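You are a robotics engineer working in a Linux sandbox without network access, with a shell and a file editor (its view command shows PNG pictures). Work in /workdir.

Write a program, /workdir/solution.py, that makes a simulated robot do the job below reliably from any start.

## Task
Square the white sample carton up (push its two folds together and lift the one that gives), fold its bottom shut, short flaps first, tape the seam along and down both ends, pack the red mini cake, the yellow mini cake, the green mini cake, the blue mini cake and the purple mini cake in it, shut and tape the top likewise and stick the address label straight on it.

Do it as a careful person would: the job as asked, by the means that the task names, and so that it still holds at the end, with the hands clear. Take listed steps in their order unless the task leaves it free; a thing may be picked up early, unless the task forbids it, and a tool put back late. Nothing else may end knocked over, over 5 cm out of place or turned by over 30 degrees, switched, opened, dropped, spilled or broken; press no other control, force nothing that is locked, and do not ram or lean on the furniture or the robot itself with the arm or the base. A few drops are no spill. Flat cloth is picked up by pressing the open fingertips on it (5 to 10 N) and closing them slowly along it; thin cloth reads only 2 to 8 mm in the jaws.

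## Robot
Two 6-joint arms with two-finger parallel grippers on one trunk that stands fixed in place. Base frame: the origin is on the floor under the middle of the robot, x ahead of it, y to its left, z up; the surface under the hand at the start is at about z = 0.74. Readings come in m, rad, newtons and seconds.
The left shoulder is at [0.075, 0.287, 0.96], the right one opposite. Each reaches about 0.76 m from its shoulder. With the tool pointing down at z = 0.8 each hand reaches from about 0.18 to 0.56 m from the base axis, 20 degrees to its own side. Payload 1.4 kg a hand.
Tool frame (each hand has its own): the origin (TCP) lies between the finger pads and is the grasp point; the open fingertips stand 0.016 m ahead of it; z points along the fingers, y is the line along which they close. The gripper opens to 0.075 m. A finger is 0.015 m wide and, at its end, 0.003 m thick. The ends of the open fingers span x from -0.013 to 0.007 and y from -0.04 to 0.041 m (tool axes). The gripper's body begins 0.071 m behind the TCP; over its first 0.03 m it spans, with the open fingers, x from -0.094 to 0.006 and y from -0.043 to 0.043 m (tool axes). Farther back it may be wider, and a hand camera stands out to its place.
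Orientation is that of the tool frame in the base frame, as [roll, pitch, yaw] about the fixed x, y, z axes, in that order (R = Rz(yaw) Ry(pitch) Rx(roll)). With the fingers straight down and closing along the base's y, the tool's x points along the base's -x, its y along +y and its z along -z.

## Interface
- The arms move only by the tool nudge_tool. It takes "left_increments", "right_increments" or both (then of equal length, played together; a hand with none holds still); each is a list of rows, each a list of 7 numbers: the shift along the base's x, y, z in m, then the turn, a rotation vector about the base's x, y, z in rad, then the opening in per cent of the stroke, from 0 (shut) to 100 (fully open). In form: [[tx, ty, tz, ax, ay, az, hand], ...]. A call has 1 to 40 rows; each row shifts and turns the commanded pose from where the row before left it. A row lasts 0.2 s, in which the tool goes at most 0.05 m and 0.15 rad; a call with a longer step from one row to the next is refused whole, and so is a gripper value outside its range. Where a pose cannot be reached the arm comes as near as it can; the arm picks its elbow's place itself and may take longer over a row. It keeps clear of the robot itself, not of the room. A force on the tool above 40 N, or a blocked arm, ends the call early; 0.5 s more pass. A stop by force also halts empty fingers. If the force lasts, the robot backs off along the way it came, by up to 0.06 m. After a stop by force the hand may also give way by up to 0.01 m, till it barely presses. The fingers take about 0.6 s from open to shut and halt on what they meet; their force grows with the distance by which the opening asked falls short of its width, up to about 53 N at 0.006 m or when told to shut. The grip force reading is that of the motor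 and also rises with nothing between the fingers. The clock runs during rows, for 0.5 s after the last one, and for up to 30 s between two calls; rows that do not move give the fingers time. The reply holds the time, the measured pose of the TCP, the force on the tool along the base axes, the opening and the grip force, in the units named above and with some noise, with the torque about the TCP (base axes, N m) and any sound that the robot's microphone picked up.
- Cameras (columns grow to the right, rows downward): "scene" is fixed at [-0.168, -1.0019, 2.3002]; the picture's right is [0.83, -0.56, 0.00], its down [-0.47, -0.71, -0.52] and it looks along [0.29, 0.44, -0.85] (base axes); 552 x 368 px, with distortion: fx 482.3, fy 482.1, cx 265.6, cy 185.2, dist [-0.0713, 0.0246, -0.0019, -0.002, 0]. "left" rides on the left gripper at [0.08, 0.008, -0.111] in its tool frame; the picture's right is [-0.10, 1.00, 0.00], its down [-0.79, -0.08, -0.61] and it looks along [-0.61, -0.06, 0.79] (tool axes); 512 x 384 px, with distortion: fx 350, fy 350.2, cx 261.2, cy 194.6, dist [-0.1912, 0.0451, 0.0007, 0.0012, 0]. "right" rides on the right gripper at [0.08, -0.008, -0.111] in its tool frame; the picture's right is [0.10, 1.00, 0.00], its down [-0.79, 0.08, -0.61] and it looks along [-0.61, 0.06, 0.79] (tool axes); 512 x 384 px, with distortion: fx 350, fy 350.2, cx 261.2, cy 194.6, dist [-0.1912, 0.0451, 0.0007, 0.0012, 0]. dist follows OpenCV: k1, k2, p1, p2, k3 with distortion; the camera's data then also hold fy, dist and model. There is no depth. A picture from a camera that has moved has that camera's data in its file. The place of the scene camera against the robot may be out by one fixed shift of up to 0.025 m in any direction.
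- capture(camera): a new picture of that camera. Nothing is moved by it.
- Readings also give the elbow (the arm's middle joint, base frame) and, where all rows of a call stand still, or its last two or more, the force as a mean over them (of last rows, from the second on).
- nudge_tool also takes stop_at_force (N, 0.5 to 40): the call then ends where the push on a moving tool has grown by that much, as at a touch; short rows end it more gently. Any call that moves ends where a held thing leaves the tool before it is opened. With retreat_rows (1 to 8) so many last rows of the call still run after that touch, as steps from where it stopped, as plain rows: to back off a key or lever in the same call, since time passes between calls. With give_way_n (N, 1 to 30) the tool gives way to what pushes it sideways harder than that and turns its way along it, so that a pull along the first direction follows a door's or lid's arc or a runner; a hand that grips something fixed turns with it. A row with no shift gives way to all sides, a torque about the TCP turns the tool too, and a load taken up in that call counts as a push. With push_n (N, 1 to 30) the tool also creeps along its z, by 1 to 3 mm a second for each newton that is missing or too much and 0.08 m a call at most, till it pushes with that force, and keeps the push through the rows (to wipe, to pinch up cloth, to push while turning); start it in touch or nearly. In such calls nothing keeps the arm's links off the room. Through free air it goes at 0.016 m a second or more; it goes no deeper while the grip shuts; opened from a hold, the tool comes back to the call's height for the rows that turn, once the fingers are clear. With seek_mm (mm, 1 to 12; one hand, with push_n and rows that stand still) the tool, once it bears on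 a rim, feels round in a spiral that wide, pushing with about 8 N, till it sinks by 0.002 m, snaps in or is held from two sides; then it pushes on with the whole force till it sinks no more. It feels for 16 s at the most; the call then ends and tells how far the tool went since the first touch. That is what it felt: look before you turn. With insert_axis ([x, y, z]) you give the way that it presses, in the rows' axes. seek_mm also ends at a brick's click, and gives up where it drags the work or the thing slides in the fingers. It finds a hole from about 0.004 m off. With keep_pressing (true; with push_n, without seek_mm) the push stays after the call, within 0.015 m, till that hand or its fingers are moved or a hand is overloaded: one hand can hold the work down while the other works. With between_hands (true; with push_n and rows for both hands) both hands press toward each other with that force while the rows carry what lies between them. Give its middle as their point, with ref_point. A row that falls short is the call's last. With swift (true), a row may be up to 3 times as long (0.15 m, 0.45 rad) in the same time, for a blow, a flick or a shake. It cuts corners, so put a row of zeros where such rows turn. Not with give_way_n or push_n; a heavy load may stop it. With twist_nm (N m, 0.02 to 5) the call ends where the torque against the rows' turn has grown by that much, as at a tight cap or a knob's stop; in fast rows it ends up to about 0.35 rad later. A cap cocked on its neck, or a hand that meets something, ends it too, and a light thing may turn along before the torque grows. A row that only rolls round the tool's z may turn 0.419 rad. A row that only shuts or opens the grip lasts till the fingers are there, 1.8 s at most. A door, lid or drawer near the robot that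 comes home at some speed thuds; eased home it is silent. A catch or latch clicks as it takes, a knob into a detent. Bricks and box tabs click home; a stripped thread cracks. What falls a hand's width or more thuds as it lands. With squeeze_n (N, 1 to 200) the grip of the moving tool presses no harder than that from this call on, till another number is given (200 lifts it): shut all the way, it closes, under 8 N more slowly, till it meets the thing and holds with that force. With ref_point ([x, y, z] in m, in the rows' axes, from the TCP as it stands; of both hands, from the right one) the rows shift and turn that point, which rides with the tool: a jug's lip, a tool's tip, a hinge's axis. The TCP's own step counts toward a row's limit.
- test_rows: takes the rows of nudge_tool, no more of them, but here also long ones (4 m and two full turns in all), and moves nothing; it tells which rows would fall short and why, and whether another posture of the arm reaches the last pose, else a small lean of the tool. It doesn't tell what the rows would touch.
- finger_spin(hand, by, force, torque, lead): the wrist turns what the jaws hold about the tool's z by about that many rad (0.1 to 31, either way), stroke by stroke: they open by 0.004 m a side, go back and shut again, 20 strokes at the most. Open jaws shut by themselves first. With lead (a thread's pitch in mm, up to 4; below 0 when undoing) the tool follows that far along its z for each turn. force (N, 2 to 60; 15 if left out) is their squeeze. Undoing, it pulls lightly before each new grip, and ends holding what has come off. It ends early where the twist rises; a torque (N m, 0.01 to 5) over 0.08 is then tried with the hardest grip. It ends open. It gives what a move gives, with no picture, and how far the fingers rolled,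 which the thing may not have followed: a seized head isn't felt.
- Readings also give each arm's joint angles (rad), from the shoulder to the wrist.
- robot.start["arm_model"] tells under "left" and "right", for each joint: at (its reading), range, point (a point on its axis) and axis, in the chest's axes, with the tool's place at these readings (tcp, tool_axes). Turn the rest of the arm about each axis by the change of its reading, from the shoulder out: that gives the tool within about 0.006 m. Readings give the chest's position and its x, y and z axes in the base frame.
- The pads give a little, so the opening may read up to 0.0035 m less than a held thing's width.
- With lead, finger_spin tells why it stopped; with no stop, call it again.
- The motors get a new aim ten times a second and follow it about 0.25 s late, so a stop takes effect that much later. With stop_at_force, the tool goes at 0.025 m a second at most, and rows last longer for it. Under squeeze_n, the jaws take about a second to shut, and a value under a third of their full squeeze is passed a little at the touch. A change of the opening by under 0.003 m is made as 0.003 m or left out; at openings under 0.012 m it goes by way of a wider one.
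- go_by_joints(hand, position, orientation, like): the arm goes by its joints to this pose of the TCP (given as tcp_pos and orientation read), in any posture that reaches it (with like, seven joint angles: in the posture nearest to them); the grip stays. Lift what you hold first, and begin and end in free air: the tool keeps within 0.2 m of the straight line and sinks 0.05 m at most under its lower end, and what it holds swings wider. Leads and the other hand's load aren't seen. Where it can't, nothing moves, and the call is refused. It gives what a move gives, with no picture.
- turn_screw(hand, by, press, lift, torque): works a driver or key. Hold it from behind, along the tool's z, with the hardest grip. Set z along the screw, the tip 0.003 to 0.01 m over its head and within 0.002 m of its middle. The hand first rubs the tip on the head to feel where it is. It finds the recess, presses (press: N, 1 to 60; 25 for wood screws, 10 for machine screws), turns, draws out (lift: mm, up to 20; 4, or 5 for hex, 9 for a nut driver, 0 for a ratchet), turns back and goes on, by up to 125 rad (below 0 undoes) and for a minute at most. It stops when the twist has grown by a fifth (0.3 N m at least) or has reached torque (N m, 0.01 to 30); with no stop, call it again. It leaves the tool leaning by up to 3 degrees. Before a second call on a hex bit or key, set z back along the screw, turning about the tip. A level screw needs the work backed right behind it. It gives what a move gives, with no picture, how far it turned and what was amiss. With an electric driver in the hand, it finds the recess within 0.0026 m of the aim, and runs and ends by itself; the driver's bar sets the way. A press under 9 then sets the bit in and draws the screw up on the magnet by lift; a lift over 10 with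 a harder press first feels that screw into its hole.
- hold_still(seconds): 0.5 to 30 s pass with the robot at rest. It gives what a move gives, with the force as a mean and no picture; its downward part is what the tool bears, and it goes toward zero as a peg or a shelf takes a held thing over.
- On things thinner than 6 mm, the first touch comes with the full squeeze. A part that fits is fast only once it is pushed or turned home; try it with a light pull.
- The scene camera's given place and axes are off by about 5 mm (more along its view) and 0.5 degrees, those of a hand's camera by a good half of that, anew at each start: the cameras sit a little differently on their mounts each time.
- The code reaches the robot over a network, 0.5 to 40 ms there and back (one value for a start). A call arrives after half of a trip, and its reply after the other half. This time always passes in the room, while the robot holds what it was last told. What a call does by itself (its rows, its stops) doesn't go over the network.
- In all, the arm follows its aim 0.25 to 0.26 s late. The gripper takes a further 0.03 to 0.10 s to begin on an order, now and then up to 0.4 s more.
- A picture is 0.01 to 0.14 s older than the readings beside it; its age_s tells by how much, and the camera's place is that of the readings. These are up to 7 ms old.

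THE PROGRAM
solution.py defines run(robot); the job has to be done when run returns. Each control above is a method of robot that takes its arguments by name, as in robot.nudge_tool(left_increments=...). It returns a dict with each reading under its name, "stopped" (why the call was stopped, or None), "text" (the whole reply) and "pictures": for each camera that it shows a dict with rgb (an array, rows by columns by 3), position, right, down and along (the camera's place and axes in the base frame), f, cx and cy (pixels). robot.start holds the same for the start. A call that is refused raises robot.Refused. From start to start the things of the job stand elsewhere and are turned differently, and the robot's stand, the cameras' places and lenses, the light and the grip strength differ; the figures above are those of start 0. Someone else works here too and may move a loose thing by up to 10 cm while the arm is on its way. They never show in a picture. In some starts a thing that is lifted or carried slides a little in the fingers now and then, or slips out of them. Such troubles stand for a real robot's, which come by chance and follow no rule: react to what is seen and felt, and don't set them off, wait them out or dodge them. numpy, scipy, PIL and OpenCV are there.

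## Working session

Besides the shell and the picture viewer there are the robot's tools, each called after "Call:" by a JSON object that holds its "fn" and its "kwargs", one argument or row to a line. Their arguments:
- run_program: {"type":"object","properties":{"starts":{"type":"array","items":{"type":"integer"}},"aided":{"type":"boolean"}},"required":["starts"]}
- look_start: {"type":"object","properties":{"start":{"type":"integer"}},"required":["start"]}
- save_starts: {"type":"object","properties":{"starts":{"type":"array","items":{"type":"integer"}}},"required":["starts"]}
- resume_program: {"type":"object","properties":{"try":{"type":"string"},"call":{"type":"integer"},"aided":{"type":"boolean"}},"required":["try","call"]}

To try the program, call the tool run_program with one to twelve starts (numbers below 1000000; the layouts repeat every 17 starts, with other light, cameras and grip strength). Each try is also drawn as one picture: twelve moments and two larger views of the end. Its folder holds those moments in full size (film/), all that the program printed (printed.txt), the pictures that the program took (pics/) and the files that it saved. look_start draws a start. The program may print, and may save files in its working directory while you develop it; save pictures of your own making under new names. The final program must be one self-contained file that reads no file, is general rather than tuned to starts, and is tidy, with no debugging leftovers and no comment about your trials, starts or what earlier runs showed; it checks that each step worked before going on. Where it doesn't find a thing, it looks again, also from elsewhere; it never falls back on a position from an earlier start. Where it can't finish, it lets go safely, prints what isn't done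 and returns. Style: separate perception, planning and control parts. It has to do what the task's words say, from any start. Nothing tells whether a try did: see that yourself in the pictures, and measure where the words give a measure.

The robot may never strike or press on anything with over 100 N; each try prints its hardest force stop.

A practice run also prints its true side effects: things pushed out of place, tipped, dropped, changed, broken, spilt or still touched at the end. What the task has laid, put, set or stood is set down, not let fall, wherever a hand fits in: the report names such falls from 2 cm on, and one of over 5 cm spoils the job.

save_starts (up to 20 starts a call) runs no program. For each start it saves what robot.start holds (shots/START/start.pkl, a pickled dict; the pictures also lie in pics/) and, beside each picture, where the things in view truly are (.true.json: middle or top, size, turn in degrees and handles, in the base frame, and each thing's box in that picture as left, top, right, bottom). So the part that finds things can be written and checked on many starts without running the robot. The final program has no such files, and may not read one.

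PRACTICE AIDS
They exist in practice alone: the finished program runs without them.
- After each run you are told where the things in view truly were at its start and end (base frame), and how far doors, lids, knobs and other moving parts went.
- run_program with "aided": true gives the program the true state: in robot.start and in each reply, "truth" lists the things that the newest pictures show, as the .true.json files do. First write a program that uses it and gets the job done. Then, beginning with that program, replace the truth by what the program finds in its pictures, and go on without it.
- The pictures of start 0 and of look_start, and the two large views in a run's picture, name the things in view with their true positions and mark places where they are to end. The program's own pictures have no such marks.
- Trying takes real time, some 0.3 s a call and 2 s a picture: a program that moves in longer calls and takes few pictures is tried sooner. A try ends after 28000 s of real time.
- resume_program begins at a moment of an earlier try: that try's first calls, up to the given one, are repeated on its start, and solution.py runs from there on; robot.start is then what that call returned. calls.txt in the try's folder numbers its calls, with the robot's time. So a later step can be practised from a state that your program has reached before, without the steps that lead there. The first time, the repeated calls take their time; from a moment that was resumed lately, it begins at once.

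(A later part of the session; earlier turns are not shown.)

```bash
cd /workdir/dev; ls -la; wc -l *.py; cat job.py
```

```text
total 304
drwxr-xr-x 4 agent agent  4096 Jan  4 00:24 .
drwxr-xr-x 9 agent agent  4096 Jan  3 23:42 ..
drwxr-xr-x 2 agent agent  4096 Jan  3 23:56 __pycache__
-rw-r--r-- 1 agent agent 10952 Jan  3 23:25 control.py
-rw-r--r-- 1 agent agent   632 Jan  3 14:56 crop.py
-rwxr-xr-x 1 agent agent   206 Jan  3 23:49 da.sh
-rw-r--r-- 1 agent agent  1100 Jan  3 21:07 dbg.py
-rw-r--r-- 1 agent agent  7635 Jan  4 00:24 drive.py
-rw-r--r-- 1 agent agent  4168 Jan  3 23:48 dry.py
-rw-r--r-- 1 agent agent   541 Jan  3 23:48 dryall.py
-rw-r--r-- 1 agent agent   944 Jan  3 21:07 ed.py
-rw-r--r-- 1 agent agent 16700 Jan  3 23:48 finders.py
-rw-r--r-- 1 agent agent  7631 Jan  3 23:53 geometry.py
-rwxr-xr-x 1 agent agent   355 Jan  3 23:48 go.sh
-rw-r--r-- 1 agent agent  1177 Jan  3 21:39 gtrace.py
-rw-r--r-- 1 agent agent 23033 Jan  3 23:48 job.py
-rw-r--r-- 1 agent agent  3216 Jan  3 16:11 lab.py
-rw-r--r-- 1 agent agent  3043 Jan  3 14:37 lab2.py
-rw-r--r-- 1 agent agent  1544 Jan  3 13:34 layouts.py
-rw-r--r-- 1 agent agent   847 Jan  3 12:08 mont.py
-rw-r--r-- 1 agent agent  4769 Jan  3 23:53 mover.py
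drwxr-xr-x 3 agent agent  4096 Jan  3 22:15 old
-rw-r--r-- 1 agent agent   424 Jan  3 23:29 ov.py
-rw-r--r-- 1 agent agent  8501 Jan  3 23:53 planning.py
-rw-r--r-- 1 agent agent 26944 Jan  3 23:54 plans.py
-rw-r--r-- 1 agent agent  1555 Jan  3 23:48 pv.py
-rwxr-xr-x 1 agent agent   121 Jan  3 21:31 py
-rw-r--r-- 1 agent agent   862 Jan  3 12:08 rec.py
-rw-r--r-- 1 agent agent  1388 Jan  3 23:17 rough.py
-rw-r--r-- 1 agent agent  5001 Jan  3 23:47 search.py
-rwxr-xr-x 1 agent agent   528 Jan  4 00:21 sl.sh
-rw-r--r-- 1 agent agent   324 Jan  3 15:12 stub.py
-rw-r--r-- 1 agent agent    22 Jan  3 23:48 survey.py
-rw-r--r-- 1 agent agent   899 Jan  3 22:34 sv.py
-rw-r--r-- 1 agent agent  9084 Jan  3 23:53 things.py
-rw-r--r-- 1 agent agent  1565 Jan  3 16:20 trace.py
-rw-r--r-- 1 agent agent 11220 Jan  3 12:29 views.py
-rw-r--r-- 1 agent agent 13302 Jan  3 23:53 worker.py
-rw-r--r-- 1 agent agent   755 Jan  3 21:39 x1.py
-rw-r--r-- 1 agent agent  1279 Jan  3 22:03 x2.py
-rw-r--r-- 1 agent agent  1405 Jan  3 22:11 x3.py
-rw-r--r-- 1 agent agent  1045 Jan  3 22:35 x4.py
-rw-r--r-- 1 agent agent  2134 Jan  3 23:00 x5.py
-rw-r--r-- 1 agent agent   134 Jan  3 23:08 x6.py
-rw-r--r-- 1 agent agent   316 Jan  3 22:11 xp.py
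   209 control.py
     9 crop.py
    15 dbg.py
   113 drive.py
    66 dry.py
     8 dryall.py
    16 ed.py
   291 finders.py
   238 geometry.py
    12 gtrace.py
   418 job.py
    55 lab.py
    46 lab2.py
    28 layouts.py
    14 mont.py
    94 mover.py
     7 ov.py
   188 planning.py
   437 plans.py
    23 pv.py
    24 rec.py
    14 rough.py
   108 search.py
     7 stub.py
     1 survey.py
    13 sv.py
   216 things.py
    21 trace.py
   212 views.py
   262 worker.py
    12 x1.py
    19 x2.py
    16 x3.py
    14 x4.py
    33 x5.py
     3 x6.py
     6 xp.py
  3268 total
from worker import *


# =====================================================================================
# Control: the steps of the job
# =====================================================================================
TOP_SPOTS = {"left": (-0.092, 0, TOP + 0.002), "right": (0.092, 0, TOP + 0.002)}


class Job(Worker):
    """Each step begins from the state that was last seen, so that it can be taken up again after a trouble."""

    def __init__(self, robot):
        super().__init__(robot)
        self.retry = 0

    # ---- the carton's place and shape ----------------------------------------------
    def drag(self, goal, spots, force=4):
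        """Slide the carton to a pose with fingertips that press on it."""
        arms, carton = self.arms, self.carton
        paths, merit = plan_drag(arms, carton, goal, spots)
        if merit < 0:
            paths, merit = plan_drag(arms, carton, between(carton.T, goal, 0.6), {"right": np.mean(list(spots.values()), 0)})
        require(merit, "drag the carton")
        arms.travel({hand: raised(path[0], 0.04) for hand, path in paths.items()}, 0)
        self.move({hand: [raised(path[0], 0.004), Step(path[0], -force * EZ)] for hand, path in paths.items()}, speed=0.06)
        pulls = {hand: 0.3 * force * unit(tf(path[-1], TIP) - tf(path[0], TIP) + 1e-9) - force * EZ for hand, path in paths.items()}
        arms.track([{hand: [Step(path[k], pulls[hand])] for hand, path in paths.items()} for k in (1, 2, 3)], np.eye(3)[:2], speed=0.06)
        ends = {hand: arms.where(hand) for hand in paths}
        self.move({hand: [T, raised(T, 0.04)] for hand, T in ends.items()}, speed=0.1)
        self.see_carton(carton.moved_to(goal if len(paths) == 2 else between(carton.T, goal, 0.6)))

    def make_room(self):
        """Bring the flat carton to where it can be squared, and the loose things out of its way."""
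        for _ in range(5):
            flat = self.carton
            there = plan_squaring_site(self.arms, flat)
            self.clear(squaring_zone(self.arms, flat, there))
            if there is flat and separation(self.see_carton(), flat) < 0.02:
                return
            if there is not flat:
                self.drag(there.T, {"left": (-0.1, 0.004, 0), "right": (0.08, 0.006, 0)})
        raise Failure("the flat carton does not come to its place")

    def lead_fold(self, flat, *stages):
        """Lead the right fold along its arc through stages (angle, force), against the left fingertip on the other fold."""
        left, steps = fold_tool("left", flat, -0.125, 0), []
        for angle, force in stages:
            T = on_arc(flat, angle)
            push = force * unit(tf(left, TIP) - tf(T, TIP))
            steps.append((Step(left, -push * vec(1, 1, 0) - 2 * EZ), Step(T, push)))
        self.move(dict(zip(SIDE, zip(*steps))), speed=0.05)
        radius = norm(tf(self.arms.where("right"), TIP) - tf(on_table(*footing(flat)), (LENGTH / 2, 0, 0)))
        confirm(radius > 0.145, "the fingertip has slipped off the fold")

    def buckle(self, flat, height):
        """Push the flat carton's folds together and lift the right one."""
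        arms, u = self.arms, heading(footing(flat)[1])
        down = {"left": fold_tool("left", flat, -0.135, 0), "right": fold_tool("right", flat, 0.309, 0)}
        arms.travel({hand: raised(T, 0.05) for hand, T in down.items()}, 0)
        self.move({hand: [raised(T, 0.008)] for hand, T in down.items()}, speed=0.08)
        arms.settle({hand: raised(T, 0.008) for hand, T in down.items()}, 0.003, 1)
        self.move({hand: [Step(raised(arms.aimed(hand), -0.008), -3 * EZ)] for hand in SIDE}, speed=0.04, rest=1)
        height += tf(arms.where("right"), TIP)[2] - TABLE_Z
        self.go("right", raised(down["right"], height))
        arms.settle({"right": fold_tool("right", flat, 0.301, height)}, 0.0007, 4)
        left, right = fold_tool("left", flat, -0.125, 0), shifted(arms.aimed("right"), -0.009 * u)
        for force, lift in ((3, 0), (12, 0), (25, 0), (25, 0.007), (25, 0.02)):
            self.move({"left": [Step(left, force * u - 2 * EZ)], "right": [Step(raised(right, lift), -force * u)]}, speed=0.03)
        self.lead_fold(flat, (15, 25), (25, 22), (35, 17))
        span = norm(tf(arms.where("right"), TIP) - tf(arms.where("left"), TIP))
        confirm(span < 0.389, "the carton has not opened")

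    def meet_fold(self, flat, angle):
        """Set the fingertips on both folds of a carton that stands partly open."""
        arms, u = self.arms, heading(footing(flat)[1])
        left, right = fold_tool("left", flat, -0.137, 0), on_arc(flat, angle)
        outward = unit(heading(footing(flat)[1]) * np.cos(angle * DEG / 2) + EZ * np.sin(angle * DEG / 2))
        arms.travel({"left": raised(shifted(left, -0.01 * u), 0.04), "right": shifted(right, 0.04 * outward)}, 0)
        self.move({"left": [raised(left, 0.006), Step(left, -2 * EZ)], "right": [shifted(right, 0.016 * outward)]}, speed=0.06)
        arms.settle({"right": shifted(right, 0.016 * outward)}, 0.001)
        self.lead_fold(flat, (angle, 3), (angle, np.interp(angle, (20, 60, 90), (20, 9, 6))))

    def lean_over(self, flat, angle, seconds):
        """Lead the walls from their angle over to the other side and keep them there, so that they spring back square."""
        press = unit(-EZ - 0.22 * heading(footing(flat)[1]))
        self.lead_fold(flat, *[stage for stage in ((45, 13), (55, 10), (65, 8), (78, 6)) if stage[0] > angle], (max(angle, 90), 6))
        self.move({"left": [fold_tool("left", flat, -0.16, 0.04), fold_tool("left", flat, -0.24, 0.12)],
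                   "right": [Step(on_arc(flat, 94), 8 * press), Step(on_arc(flat, 98), 11 * press)]})
        self.go("right", *[Step(on_arc(flat, angle), 10 * press) for angle in (108, 116, 124, 132, 137)], speed=0.05)
        self.arms.rest(seconds)
        self.go("right", *[Step(on_arc(flat, angle), 2 * press) for angle in (125, 112, 100)], raised(on_arc(flat, 94), 0.008),
                raised(on_arc(flat, 94), 0.05), speed=0.06)
        self.see_carton(flat.sheared(0))

    def square(self):
        for seconds in (6, 10, 20):
            if self.carton.shear < 4 * DEG:
                break
            angle = 90 - self.carton.shear / DEG
            if angle < 12:
                self.make_room()
            self.guesses = [self.carton.sheared(shear * DEG) for shear in (0, 45)]
            if angle < 12:
                self.buckle(self.carton, (0.007, 0.0085, 0.006)[self.retry % 3])
            else:
                self.meet_fold(self.carton, angle)
            self.lean_over(self.carton, angle, seconds)
        confirm(abs(self.carton.shear) < 12 * DEG, "the carton is not square")

    def stand_up(self, foot):
        arms, carton = self.arms, self.carton
        meet, path, merit, standing = plan_stand_up(arms, carton, standing_site(arms, STANDING_YAW), foot)
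        require(merit, "stand the carton up")
        arms.travel({"right": drawn_back(meet, FLAP_ENTRY)}, 0.05)
        self.arrive("right", meet, speed=0.06)
        self.go("right", Step(between(meet, path[0], 0.5), opening=0.02), Step(path[0], opening=0), rest=3, speed=0.05)
        confirm(0.0012 < arms.width("right") < 0.009, "the right hand has missed the flap")
        self.guesses = [standing.folded({FAR_FLAP: -10 * DEG}), carton]
        self.go("right", *[raised(T, -0.004 * (k >= 4)) for k, T in enumerate(path)][1:], speed=0.06, rest=1)
        arms.grip("right", 0.05)
        self.go("right", drawn_back(path[-1], 0.045), speed=0.08)
        confirm(not self.see_carton().lies, "the carton has fallen back")

    def lay_down(self):
        arms = self.arms
        for _ in range(3):
            there = plan_turning_site(arms, self.carton)
            if there is self.carton:
                break
            self.drag(there.T, TOP_SPOTS)
        path, merit, lying_down = plan_lay_down(arms, self.carton)
        require(merit, "lay the carton down")
        arms.travel({"left": PARK["left"], "right": raised(path[0], 0.04)}, 0)
        self.arrive("right", raised(path[0], 0.008), speed=0.06)
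        arms.bias["right"] = (arms.aimed("right") - raised(path[0], 0.008))[:3, 3]
        self.guesses = [lying_down.moved_to(shifted(lying_down.T, 0.05 * lying_down.T[:3, 2])), self.carton]
        arms.track([{"right": [Step(T, -force * EZ)]} for T, force in zip(path, (4, 4, 3, 2, 1.5))], np.eye(3)[:2], speed=0.04)
        self.go("right", *[shifted(T, arms.bias["right"]) for T in path[5:]], speed=0.03)
        confirm(self.see_carton().lies, "the carton has not tipped over")

    def upend(self):
        """Stand the squared carton on its top flaps."""
        if self.carton.lies:
            self.square()
            self.stand_up(HEIGHT / 2 + FLAP)

    def turn_over(self):
        if self.carton.shut:
            self.lay_down()
        if self.carton.lies:
            self.stand_up(TOP)
        self.spread()

    # ---- flaps ---------------------------------------------------------------------
    def spread(self):
        """Slide the open carton to its site and bend its long flaps outward, clear of the short ones."""
        arms, site = self.arms, standing_site(self.arms, FOLDING_YAW)
        if max(self.carton.flaps[key] for key in LONG_FLAPS) < -12 * DEG and stands_at(self.carton, site, 0.025, 5 * DEG):
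            return
        paths, merit, spread = plan_spread(arms, self.carton, site, -46 * DEG)
        if merit < 0:
            self.slide_to(site)
            paths, merit, spread = plan_spread(arms, self.carton, site, -46 * DEG)
        require(merit, "spread the long flaps")
        self.pinch(paths)
        self.move({hand: [Step(T, -EZ) for T in path[2:5]] for hand, path in paths.items()}, speed=0.06)
        arms.rest(4)
        self.move({hand: [path[3], Step(path[3], opening=PINCH_OPENING)] for hand, path in paths.items()}, speed=0.08)
        self.move({hand: [path[5]] for hand, path in paths.items()})
        flaps = self.see_carton(spread).flaps
        confirm(max(flaps[key] for key in LONG_FLAPS) < -4 * DEG, "the long flaps do not stay spread")

    def fold(self, hand, pinch, roll, press, holding=None):
        """Bend a flap and keep the fingertip on it. The other hand, if it is holding a flap down, leaves when this one takes over."""
        arms = self.arms
        self.pinch({hand: pinch})
        self.go(hand, *roll[:3], speed=0.07)
        if holding:
            self.leave_flap(OTHER[hand], holding)
            self.park(OTHER[hand])
        arms.track([{hand: [step]} for step in roll[3:] + press + press[-1:]], EZ[None], speed=0.07)

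    def leave_flap(self, hand, steps):
        self.go(hand, steps[-2].T, raised(steps[2].T, 0.01), raised(steps[2].T, 0.06), speed=0.08)

    def fold_alone(self, hand, key, last, seconds):
        arms, carton = self.arms, self.carton
        plan = plan_fold(arms, hand, carton, key, last)
        self.park(OTHER[hand])
        self.fold(hand, *plan)
        arms.rest(seconds)
        self.leave_flap(hand, plan[2])
        self.see_carton(carton.folded({key: 0.64 * (last - 12) * DEG}))

    def crease(self, hand, key, last):
        """Bend a flap far beyond level, so that it springs back to level."""
        arms, carton = self.arms, self.carton
        steps = plan_crease(arms, hand, carton, key, last)
        arms.travel({OTHER[hand]: PARK[OTHER[hand]], hand: raised(steps[0].T, 0.03)}, steps[0].opening)
        arms.track([{hand: [step]} for step in steps[:1] * 2 + steps + steps[-1:]], speed=0.05)
        arms.rest(2)
        self.go(hand, *[Step(step.T, opening=step.opening) for step in steps[-2::-1]], raised(steps[0].T, 0.03), speed=0.06)
        self.see_carton(carton.folded({key: PI / 2}))

    def fold_right_flap(self):
        if self.carton.flaps[RIGHT_FLAP] < 42 * DEG:
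            self.fold_alone("right", RIGHT_FLAP, 100, 3 + 4 * self.retry)
            confirm(self.carton.flaps[RIGHT_FLAP] > 42 * DEG, "the right flap has sprung back")
        for last in (152, 157, 162):
            if self.carton.flaps[RIGHT_FLAP] < 82 * DEG:
                self.crease("right", RIGHT_FLAP, last)
        confirm(self.carton.flaps[RIGHT_FLAP] > 75 * DEG, "the right flap does not stay down")

    def fold_far_flap(self):
        """The right hand folds the left short flap and holds it down till the far flap lies over it."""
        arms, carton = self.arms, self.carton
        short, far = plan_trapping(arms, carton)
        self.park("left")
        self.guesses = [carton.folded({LEFT_FLAP: 87 * DEG, FAR_FLAP: 50 * DEG})]
        self.fold("right", *short)
        self.fold("left", *far, holding=short[2])
        arms.rest(6)
        self.leave_flap("left", far[2])
        confirm(self.see_carton().traps_short_flaps, "the far flap does not lie over the short ones")

    def slide_to(self, site):
        for _ in range(2):
            if stands_at(self.carton, site, 0.016, 4 * DEG):
                break
            if self.carton.shut:
                self.drag(raised(site, self.carton.T[2, 3] - TABLE_Z), TOP_SPOTS)
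                continue
            hand, path, there = plan_slide(self.arms, self.carton, site)
            self.park(OTHER[hand])
            self.pinch({hand: path})
            self.go(hand, Step(path[2], -0.5 * EZ), speed=0.04, turn=0.15)
            self.arms.settle({hand: path[2]}, 0.003, 2)
            self.go(hand, Step(path[2], opening=PINCH_OPENING), path[3], speed=0.08)
            self.see_carton(there)

    def hold_long_flaps(self):
        """Leaves the left hand holding both flaps down."""
        arms, carton = self.arms, self.carton
        hold = plan_press(arms, "left", carton, [(-0.075, 0)], STROKE, alone=False)
        arms.travel({"left": raised(hold, 0.065)}, STROKE)
        self.go("left", raised(hold, 0.04), Step(raised(hold, 0.025), -3 * EZ), Step(hold, -10 * EZ), Step(hold, -16 * EZ), speed=0.04)
        carton = self.see_carton(carton.closed(), carton.closed(60 * DEG), hands=["right"])
        self.guesses = [carton.closed(), carton.closed(52 * DEG)]
        confirm(carton.shut, "the long flaps are not down")

    def close(self):
        """Fold the upper flaps shut, short ones first, and tape them."""
        if self.is_taped():
            return
        self.stage_gun()
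        if not self.carton.traps_short_flaps:
            self.spread()
            self.fold_right_flap()
            self.fold_far_flap()
        for key in LONG_FLAPS:
            if self.carton.flaps[key] < 40 * DEG:
                self.fold_alone("left", key, 90, 6 + 4 * self.retry)
        self.slide_to(standing_site(self.arms, TAPING_YAW))
        self.hold_long_flaps()
        self.tape()
        confirm(self.is_taped(), "the tape does not run along the seam and down both ends")

    # ---- tape ----------------------------------------------------------------------
    def tape(self):
        arms, carton = self.arms, self.carton
        R = carton.T[:3, :3]
        raises, merit = plan_taping(arms, carton, TAPING_GRIP)
        require(merit, "tape the seam")

        def step(x, z, raise_by, fx=0.0, fz=0.0):
            return Step(gun_upright(carton, x, z, raise_by) @ TAPING_GRIP, R @ vec(fx, 0, fz), inv(TAPING_GRIP)[:3, 3])

        def run(steps):
            for s in steps:
                pressing = R.T @ s.wrench[:3]
                brace = Step(arms.aimed("left"), -17 * EZ - 0.6 * pressing[0] * R[:, 0])
                arms.track([{"right": [s]}], R.T[np.abs(pressing) < 1.2], meanwhile={"left": [brace]}, speed=0.05)

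        steps = [step(x, z, raise_by, fx, fz) for (x, z, _, _, fx, fz), raise_by in zip(TAPE_PATH, raises)]
        cuts = [step(-WALL_RUN, TAPE_PATH[-1][1], raise_by, 4, 0) for raise_by in (42, 50, 56, 62)]
        off = step(-WALL_RUN - 0.025, TAPE_PATH[-1][1], 42)
        beside = arms.spheres("right", [s.T for s in steps[HAND_OVER:] + cuts + [off]])
        hold = plan_press(arms, "left", carton, [(-0.097, 0.046), (-0.08, 0.054), (-0.055, 0.066)], 0, beside, "hold the carton")
        self.take_gun(TAPING_GRIP)
        arms.travel({"right": steps[0].T}, speed=0.15, turn=0.5)
        run(steps[:HAND_OVER + 1])
        self.go("left", arms.aimed("left"), raised(arms.aimed("left"), 0.035))
        arms.travel({"left": raised(hold, 0.03)}, 0)
        self.go("left", hold, Step(hold, -16 * EZ), speed=0.06)
        run(steps[HAND_OVER + 1:])
        for cut in cuts:
            run([cut])
            if arms.heard("snap"):
                break
        self.move({"right": [off], "left": [Step(hold, -12 * EZ)]}, speed=0.05)
        self.go("left", hold, raised(hold, 0.03))
        self.park("left")
        self.put_down("right")
        self.see_carton()

    def is_taped(self):
        """Judge the tape by the last look at the carton and by one more at its right end."""
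        carton = self.carton
        if not carton.shut or taped_share(carton, self.seen, -0.115, 0.115) < 0.85 or taped_depth(carton, self.seen, -1) < 0.028:
            return False
        self.view_from(["right"], carton.at(END, 0, 0.02), 0.33, carton.T[:3, :3] @ vec(-0.75, 0.3, -0.6))
        return taped_depth(carton, self.look(["right"]), 1) >= 0.028

    # ---- cakes and label -----------------------------------------------------------
    def pack(self, name):
        arms = self.arms
        if name not in self.things and holds(self.carton, name, self.seen):
            return
        self.spread()
        paths, setting = plan_packing(arms, self.carton, COLOURS.index(name))

        def merits():
            return np.minimum(setting, cake_merits(arms, "right", name, self.known(name).T).max(1) + 0.04)

        enough = min(0.09, setting.max() - 0.02)
        if merits().max() < enough:
            self.move_cake(name, self.carton.points(), setting > enough)
        self.park("left")
        tilt = best(range(len(paths)), merits(), "pack the %s cake" % name, 0.2, -0.0002 * np.abs(CAKE_TILTS))
        entry, above, low, there, clear = paths[tilt]
        self.pick_cake("right", name, tilt)
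        arms.travel({"right": entry}, speed=0.16, turn=0.55)
        self.arrive("right", above, speed=0.1)
        arms.bias["right"] = (arms.aimed("right") - above)[:3, 3]
        arms.track([{"right": [Step(T)]} for T in (low, there, raised(there, -0.004))], speed=0.06)
        del self.loads["right"]
        arms.let_go("right", 0.066)
        self.go("right", clear, entry, speed=0.1)
        arms.grip("right", STROKE, 1, squeeze_n=200)
        confirm(holds(self.see_carton(), name, self.seen), "the %s cake does not show in the carton" % name)

    def take_label(self):
        """Peel the label off its feeder by its free end. Returns the tool's pose in the label's frame."""
        arms, carton = self.arms, self.carton
        self.park("right")
        feeder = self.see("feeder", "left", 0.33)
        label = feeder.T
        confirm(share("white", self.seen, label, (-0.02, 0.05), (-0.03, 0.03)) > 0.4, "there is no label on the feeder")
        way = np.array([label, shifted(label, -0.04 * label[:3, 0]), label_on(carton, 0, 0.012, 12), label_on(carton, 0.07, 0.07, 20)])
        grip = best(LABEL_GRIPS, arms.merits("left", way[:, None] @ LABEL_GRIPS, 0.035, ("feeder", "carton"), ends=0).min(0), "take the label",
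                    0.15, -0.001 * np.arange(len(LABEL_GRIPS)))
        arms.travel({"left": way[1] @ grip}, 0.035)
        self.arrive("left", label @ grip, speed=0.04)
        arms.grip("left", 0, 5)
        self.go("left", *[shifted(label @ grip, rise * EZ - back * label[:3, 0]) for rise, back in ((0.015, 0.005), (0.05, 0.03))], speed=0.025)
        self.go("left", shifted(label @ grip, 0.14 * EZ - 0.06 * label[:3, 0]), speed=0.06)
        arms.take("left", carried(inv(grip), balls((-0.03, 0, -0.015), (0.03, 0, -0.055), 0.04, 2)))
        return grip

    def lay_label(self, grip):
        """Lower the label onto the carton, free end first; the right hand holds that end while the left lets go."""
        arms, carton = self.arms, self.carton
        arms.travel({"left": label_on(carton, 0, 0.1) @ grip}, speed=0.12, turn=0.4)
        self.arrive("left", label_on(carton, 0, 0.075, 5) @ grip, speed=0.05)
        offset = (arms.aimed("left") - label_on(carton, 0, 0.075, 5) @ grip)[:3, 3]
        self.go("left", *[shifted(label_on(carton, 0, height, pitch) @ grip, offset) for height, pitch in ((0.04, 15), (0.012, 12))], speed=0.03)
        arms.take("left", NOTHING)
        dab = plan_press(arms, "right", carton, [(0.015, 0)], alone=False)
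        arms.travel({"right": raised(dab, 0.05)}, 0)
        self.go("right", dab, Step(dab, -8 * EZ), speed=0.05)
        arms.grip("left", 0.014)
        self.go("left", label_on(carton, 0.05, 0.012, 12) @ grip, speed=0.02)
        self.go("left", label_on(carton, 0.07, 0.07, 20) @ grip)
        self.go("right", dab, raised(dab, 0.05))

    def is_labelled(self):
        """Whether, in the last look at the carton, something hides the middle of its tape."""
        return taped_share(self.carton, self.seen, -0.055, 0.025) < 0.25

    def stick_label(self):
        if not self.is_labelled():
            self.lay_label(self.take_label())
        self.park("left")
        for x in (0.028, -0.015, -0.055):
            dab = plan_press(self.arms, "right", self.carton, [(x, 0)], 0.04)
            self.arms.travel({"right": raised(dab, 0.04)}, 0.04)
            self.go("right", dab, Step(dab, -7 * EZ), dab, raised(dab, 0.04), speed=0.06)
        self.see_carton()
        confirm(self.is_labelled(), "the label does not show on the carton")

    # ---- the whole job -------------------------------------------------------------
    def steps(self):
        return [("find the things", self.survey), ("square the carton up", self.upend), ("fold and tape its bottom", self.close),
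                ("turn it over", self.turn_over), *[("pack the %s cake" % name, functools.partial(self.pack, name)) for name in COLOURS],
                ("shut and tape the top", self.close), ("stick the label on", self.stick_label)]

    def attempt(self, step, tries=4):
        """Take a step, again after each trouble. Returns whether it worked."""
        troubles = Failure, self.arms.robot.Refused
        for self.retry in range(tries):
            try:
                step()
                return True
            except troubles as trouble:
                print("Trouble: %s." % trouble)
            with contextlib.suppress(*troubles):
                self.recover()
        return False


def run(robot):
    job = Job(robot)
    left_to_do = [what for what, _ in itertools.dropwhile(lambda step: job.attempt(step[1]), job.steps())]
    for what, step in (("put the tape gun back", job.return_gun), ("draw the hands back", functools.partial(job.park, *SIDE))):
        if not job.attempt(step, 3):
            left_to_do.append(what)
    print("Not done: %s." % "; ".join(left_to_do) if left_to_do else "The carton is packed, taped and labelled.")
```

```bash
cd /workdir/dev; cat worker.py
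```

```text
from plans import *


# =====================================================================================
# Control: looking at the things and handling the loose ones
# =====================================================================================
SURVEY = {
    "left": [(-0.4, -0.4, 2.1, 1.3, 1.3, -1.6), (0.8, 0.1, 2.1, 1.1, 2.4, -1.0), (0.6, 0.3, 1.4, 1.2, 1.8, -0.8),
             (0.6, 0.1, 1.6, 1.0, 1.6, 0.4), (0.4, -0.4, 2.3, 0.4, 1.2, 1.7), (0.2, 0.0, 2.2, 0.3, 0.8, 1.4),
             (0.2, 0.4, 1.7, 1.3, 0.8, 1.6), (0.0, 0.0, 1.5, 1.4, 1.57, 0.0)],
    "right": [(0.7, -0.1, 2.2, 0.5, 2.4, -0.9), (0.0, -0.2, 2.2, 0.7, 2.3, -1.8), (-0.8, 0.4, 1.4, 1.3, 1.6, -1.1),
              (-0.8, 0.0, 2.1, 0.9, 0.9, 1.4), (-0.3, 0.0, 1.7, 1.3, 1.8, 1.6), (0.4, 0.2, 1.3, 1.4, 1.5, 1.5),
              (0.2, 0.3, 1.9, 0.8, 0.8, 1.8), (0.0, -0.1, 1.5, 1.3, 1.57, 0.0)]}
SIGHT = {"left": unit(vec(0.25, -0.6, -0.75)), "right": unit(vec(0.4, 0.3, -0.85))}
LOOKOUTS = (("left", 0.4, 0.05), ("right", 0.42, -0.55), ("left", 0.6, 0.2), ("right", 0.3, -0.25), ("left", 0.62, -0.1),
            ("right", 0.65, -0.4), ("left", 0.3, 0.3), ("right", 0.45, -0.1))


def confirm(condition, otherwise):
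    if not condition:
        raise Failure(otherwise)


class Worker:
    """Keeps track of where the things are, and takes and puts the loose ones."""

    def __init__(self, robot):
        self.arms = Mover(robot)
        self.things = self.arms.things
        self.palettes = {}
        self.seen = []      # the evidence of the last look
        self.guesses = []   # states in which the present motion may leave the carton
        self.loads = {}     # for a hand that holds something: its name, the thing where it lay, and the tool's pose in its frame
        self.gun_home = None

    @property
    def carton(self):
        return self.things["carton"]

    # ---- looking -------------------------------------------------------------------
    def survey(self):
        """Look over the whole table, calibrate the arms on it and find the things."""
        arms, views = self.arms, []
        arms.swing({hand: [PARK[hand]] for hand in SIDE})
        for hand in SIDE:
            for posture in SURVEY[hand]:
                arms.jump(hand, vec(*posture))
                arms.rest()
                views.append(arms.look(hand))
            arms.jump(hand, PARK[hand])
        models, misfit = calibrate(views)
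        confirm(misfit < 1.5, "the views of the table do not fit together")
        arms.adopt(models)
        self.palettes = {hand: Palette([view for view in views if view.hand == hand]) for hand in SIDE}
        self.things.update(find_things([Evidence(view, self.palettes[view.hand]) for view in views]))
        for name in SOUGHT:
            self.known(name)

    def look(self, hands, on_wood=None):
        arms = self.arms
        arms.rest()
        self.seen = [Evidence(arms.look(hand), self.palettes[hand], arms.spheres(OTHER[hand], arms.where(OTHER[hand])), on_wood) for hand in hands]
        return self.seen

    def view_from(self, hands, target, distance=0.42, sight=None):
        def viewpoints(hands):
            return {hand: plan_view(self.arms, hand, target, SIGHT[hand] if sight is None else sight, distance) for hand in hands}

        try:
            self.arms.travel(viewpoints(hands), STROKE)
        except Failure:
            for hand in hands:
                self.arms.travel(viewpoints([hand]), STROKE)

    def look_for(self, name, thing):
        """Search the whole table for a thing, from more and more places."""
        evidences, others = [], [other for key, other in self.things.items() if key not in (name, "table")]
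        for hand, x, y in LOOKOUTS:
            with contextlib.suppress(Failure):
                self.park(OTHER[hand])
                self.view_from([hand], vec(x, y, TABLE_Z), 0.5, vec(x - 0.2, 0, -0.7))
                evidences += self.look([hand])
                found = find_anywhere(thing, evidences, self.things["bench"], others)
                if found:
                    self.things[name] = found
                    return found
        raise Failure("the %s is not to be found" % (name + " cake" * (name in COLOURS)))

    def known(self, name):
        return self.things.get(name) or self.look_for(name, SOUGHT[name])

    def still_there(self, name, hand, tolerance, **options):
        """Measure a thing anew from where the hand is. One that does not show is no longer known."""
        expected = self.things.pop(name)
        found = find(expected, self.look([hand]), **options)
        confirm(found, "the %s is gone from its place" % (name + " cake" * (name in COLOURS)))
        self.things[name] = found
        return separation(found, expected) < tolerance

    def see(self, name, hand, distance):
        for _ in range(3):
            self.view_from([hand], self.known(name).middle, distance)
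            if self.still_there(name, hand, 0.04):
                break
        return self.things[name]

    def see_carton(self, *guesses, hands=tuple(SIDE)):
        """Measure the carton anew, and note loose things that have moved. The given hands are free to move for a good view."""
        guesses, self.guesses = guesses or self.guesses or [self.carton], []
        for _ in range(3):
            self.things["carton"] = guesses[0]
            self.view_from(hands, guesses[0].middle)
            self.look(SIDE, lambda points: np.abs(self.things["bench"].inside(points) - 0.25) < 0.25)
            self.things["carton"] = find_carton(guesses, self.seen)
            if norm(self.carton.middle - guesses[0].middle) < 0.05:
                break
            guesses = [self.carton]
        if likeness(self.carton, self.seen) < 0.6:
            self.look_for("carton", self.carton)
        self.things.update(find_moved({name: self.things[name] for name in ("gun", *COLOURS) if name in self.things}, self.seen))
        return self.carton

    # ---- small motions -------------------------------------------------------------
    def park(self, *hands):
        away = [hand for hand in hands if np.abs(self.arms.posture(hand) - PARK[hand]).max() > 0.02]
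        self.arms.travel({hand: PARK[hand] for hand in away})

    def move(self, paths, **options):
        stop = self.arms.follow(paths, **options)
        confirm(not stop, "an arm was stopped: %s" % stop)

    def go(self, hand, *path, **options):
        self.move({hand: path}, **options)

    def arrive(self, hand, T, **options):
        self.go(hand, T, **options)
        self.arms.settle({hand: T})

    def pinch(self, paths):
        """Hands come by the first pose of their paths to the second, and take a flap there."""
        arms, poses = self.arms, {hand: path[1] for hand, path in paths.items()}
        arms.travel({hand: path[0] for hand, path in paths.items()}, PINCH_OPENING)
        self.move({hand: [T] for hand, T in poses.items()}, speed=0.08)
        arms.settle(poses, 0.003, 2)
        self.move({hand: [Step(arms.aimed(hand), opening=0)] for hand in poses}, rest=3)
        for hand in poses:
            confirm(0.0012 < arms.width(hand) < 0.009, "the %s hand has missed the flap" % hand)

    def withdraw(self, hand):
        """Open a hand and draw it back from whatever it touches."""
        arms, here = self.arms, self.arms.where(hand)
        arms.let_go(hand, min(STROKE, max(PINCH_OPENING, arms.width(hand) + 0.01)))
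        for T in (raised(drawn_back(here, 0.04), 0.015), raised(drawn_back(here, 0.05), 0.08)):
            if arms.merits(hand, T, without=("carton",), alone=False) > 0:
                arms.go(hand, T)

    def recover(self):
        """After a trouble: stop pressing, put back what the hands still hold, draw them away and look at the carton."""
        arms = self.arms
        arms.follow({hand: [arms.where(hand)] for hand in SIDE})
        for hand in list(self.loads):
            if arms.width(hand) < self.loads[hand][1].THICKNESS:
                del self.loads[hand]
        for hand in sorted(SIDE, key=lambda hand: hand not in self.loads):
            with contextlib.suppress(Failure):
                self.put_down(hand) if hand in self.loads else self.withdraw(hand)
        self.park(*(set(SIDE) - set(self.loads)))
        for hand in list(self.loads):
            self.put_down(hand)
        for hand in SIDE:
            arms.grip(hand, STROKE, 1, squeeze_n=200)
        if "carton" in self.things:
            self.see_carton(self.carton, *self.guesses)

    # ---- loose things --------------------------------------------------------------
    def lift(self, hand, name, grip, height, speed):
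        thing = self.things.pop(name)
        self.loads[hand] = name, thing, grip
        self.arms.take(hand, carried(inv(grip), thing.BALLS), thing.MASS, tf(inv(grip), thing.CENTRE))
        self.go(hand, raised(thing.T @ grip, height), speed=speed)

    def put_down(self, hand, T=None):
        """Set what the hand holds on the table, with the tool at T or else where it was taken."""
        arms, (name, thing, grip) = self.arms, self.loads[hand]
        T = thing.T @ grip if T is None else T
        arms.travel({hand: raised(T, 0.05)}, speed=0.14, turn=0.5)
        self.go(hand, raised(T, 0.015), speed=0.08)
        arms.settle({hand: raised(T, 0.015)}, 0.004, 1)
        self.go(hand, Step(raised(arms.aimed(hand), -0.016), -5 * thing.MASS * EZ, tf(inv(grip), thing.CENTRE)), speed=0.04)
        del self.loads[hand]
        self.things[name] = thing.moved_to(T @ inv(grip))
        arms.let_go(hand, min(STROKE, arms.width(hand) + 0.028))
        self.go(hand, raised(T, 0.06))
        arms.grip(hand, STROKE, 1, squeeze_n=200)

    def pick_cake(self, hand, name, tilt):
        """Take a cake with the given tilt of the tool."""
        arms, grips = self.arms, cake_grips([CAKE_TILTS[tilt]], CAKE_YAWS)
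        for _ in range(3):
            cake = self.things[name]
            swing = np.abs(arms.model[hand].rough_joints(cake.T @ grips) - arms.posture(hand)).max(1)
            grip = best(grips, cake_merits(arms, hand, name, cake.T)[tilt], "take the %s cake" % name, 0.15, -0.005 * swing)
            arms.travel({hand: raised(cake.T @ grip, 0.06)}, CAKE_OPENING)
            if self.still_there(name, hand, 0.015):
                break
        T = self.things[name].T @ grip
        self.go(hand, raised(T, 0.04), raised(T, 0.002), speed=0.08)
        arms.settle({hand: T})
        arms.grip(hand, 0, 8, squeeze_n=3)
        confirm(0.044 < arms.width(hand) < 0.06, "the %s cake is not in the hand" % name)
        self.lift(hand, name, grip, 0.07, 0.1)

    def move_cake(self, name, zone, tilts=None):
        hand, tilt, there = plan_cake_move(self.arms, name, zone, tilts)
        self.park(OTHER[hand])
        self.pick_cake(hand, name, tilt)
        self.put_down(hand, there)

    def take_gun(self, grip):
        arms = self.arms
        for _ in range(3):
            gun = self.see("gun", "right", 0.36)
            require(gun_merits(arms, gun, grip[None])[0], "take the tape gun")
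            arms.travel({"right": raised(gun.T @ grip, 0.07)}, STROKE)
            if stays(gun, self.look(["right"])):
                break
        self.go("right", Step(raised(gun.T @ grip, 0.05), opening=0.05), gun.T @ grip, speed=0.08)
        arms.settle({"right": gun.T @ grip})
        arms.grip("right", 0, 5)
        confirm(0.017 < arms.width("right") < 0.031, "the tape gun is not in the hand")
        self.gun_home = self.gun_home or gun
        self.lift("right", "gun", grip, 0.05, 0.05)

    def move_gun(self, places, liking, taping=False):
        grip, place = plan_gun_move(self.arms, self.things["gun"], places, liking, taping)
        self.take_gun(grip)
        self.put_down("right", place.T @ grip)

    def stage_gun(self):
        """Lay the gun so that the hand can take it for taping."""
        gun = self.known("gun")
        if gun_merits(self.arms, gun, TAPING_GRIP[None])[0] < 0.03:
            places = gun_places((22, 28, 34, 40))
            self.move_gun(places, [-separation(place, self.gun_home or gun) for place in places], True)

    def return_gun(self):
        home = self.gun_home
        if home and separation(self.known("gun"), home) > 0.02:
            nearer = unit((arm_base("right") - home.middle) * vec(1, 1, 0))
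            self.move_gun([home.moved_to(shifted(home.T, shift * nearer)) for shift in (0, 0.012, 0.024)], (0, -1, -2))
            confirm(separation(self.see("gun", "right", 0.36), home) < 0.05, "the tape gun is not back in its place")

    def clear(self, zone):
        """Move the cakes and the gun away from the zone's points, and fetch cakes that the carton would hem in."""
        arms = self.arms
        for name in COLOURS:
            if self.known(name) and (clearance(arms, zone, [name]) < 0.012 or hemmed_in(arms, name)):
                self.move_cake(name, zone)
        gun = self.known("gun")
        if clearance(arms, zone, ["gun"]) < 0.012:
            places = [place for place in gun_places((0, 12, 24, 30, 36)) if min(block.distance(zone).min() for block in place.blocks()) > 0.02]
            self.move_gun(places, [0.2 * (gun_merits(arms, place, TAPING_GRIP[None])[0] > 0.06) - separation(place, gun) for place in places])
```

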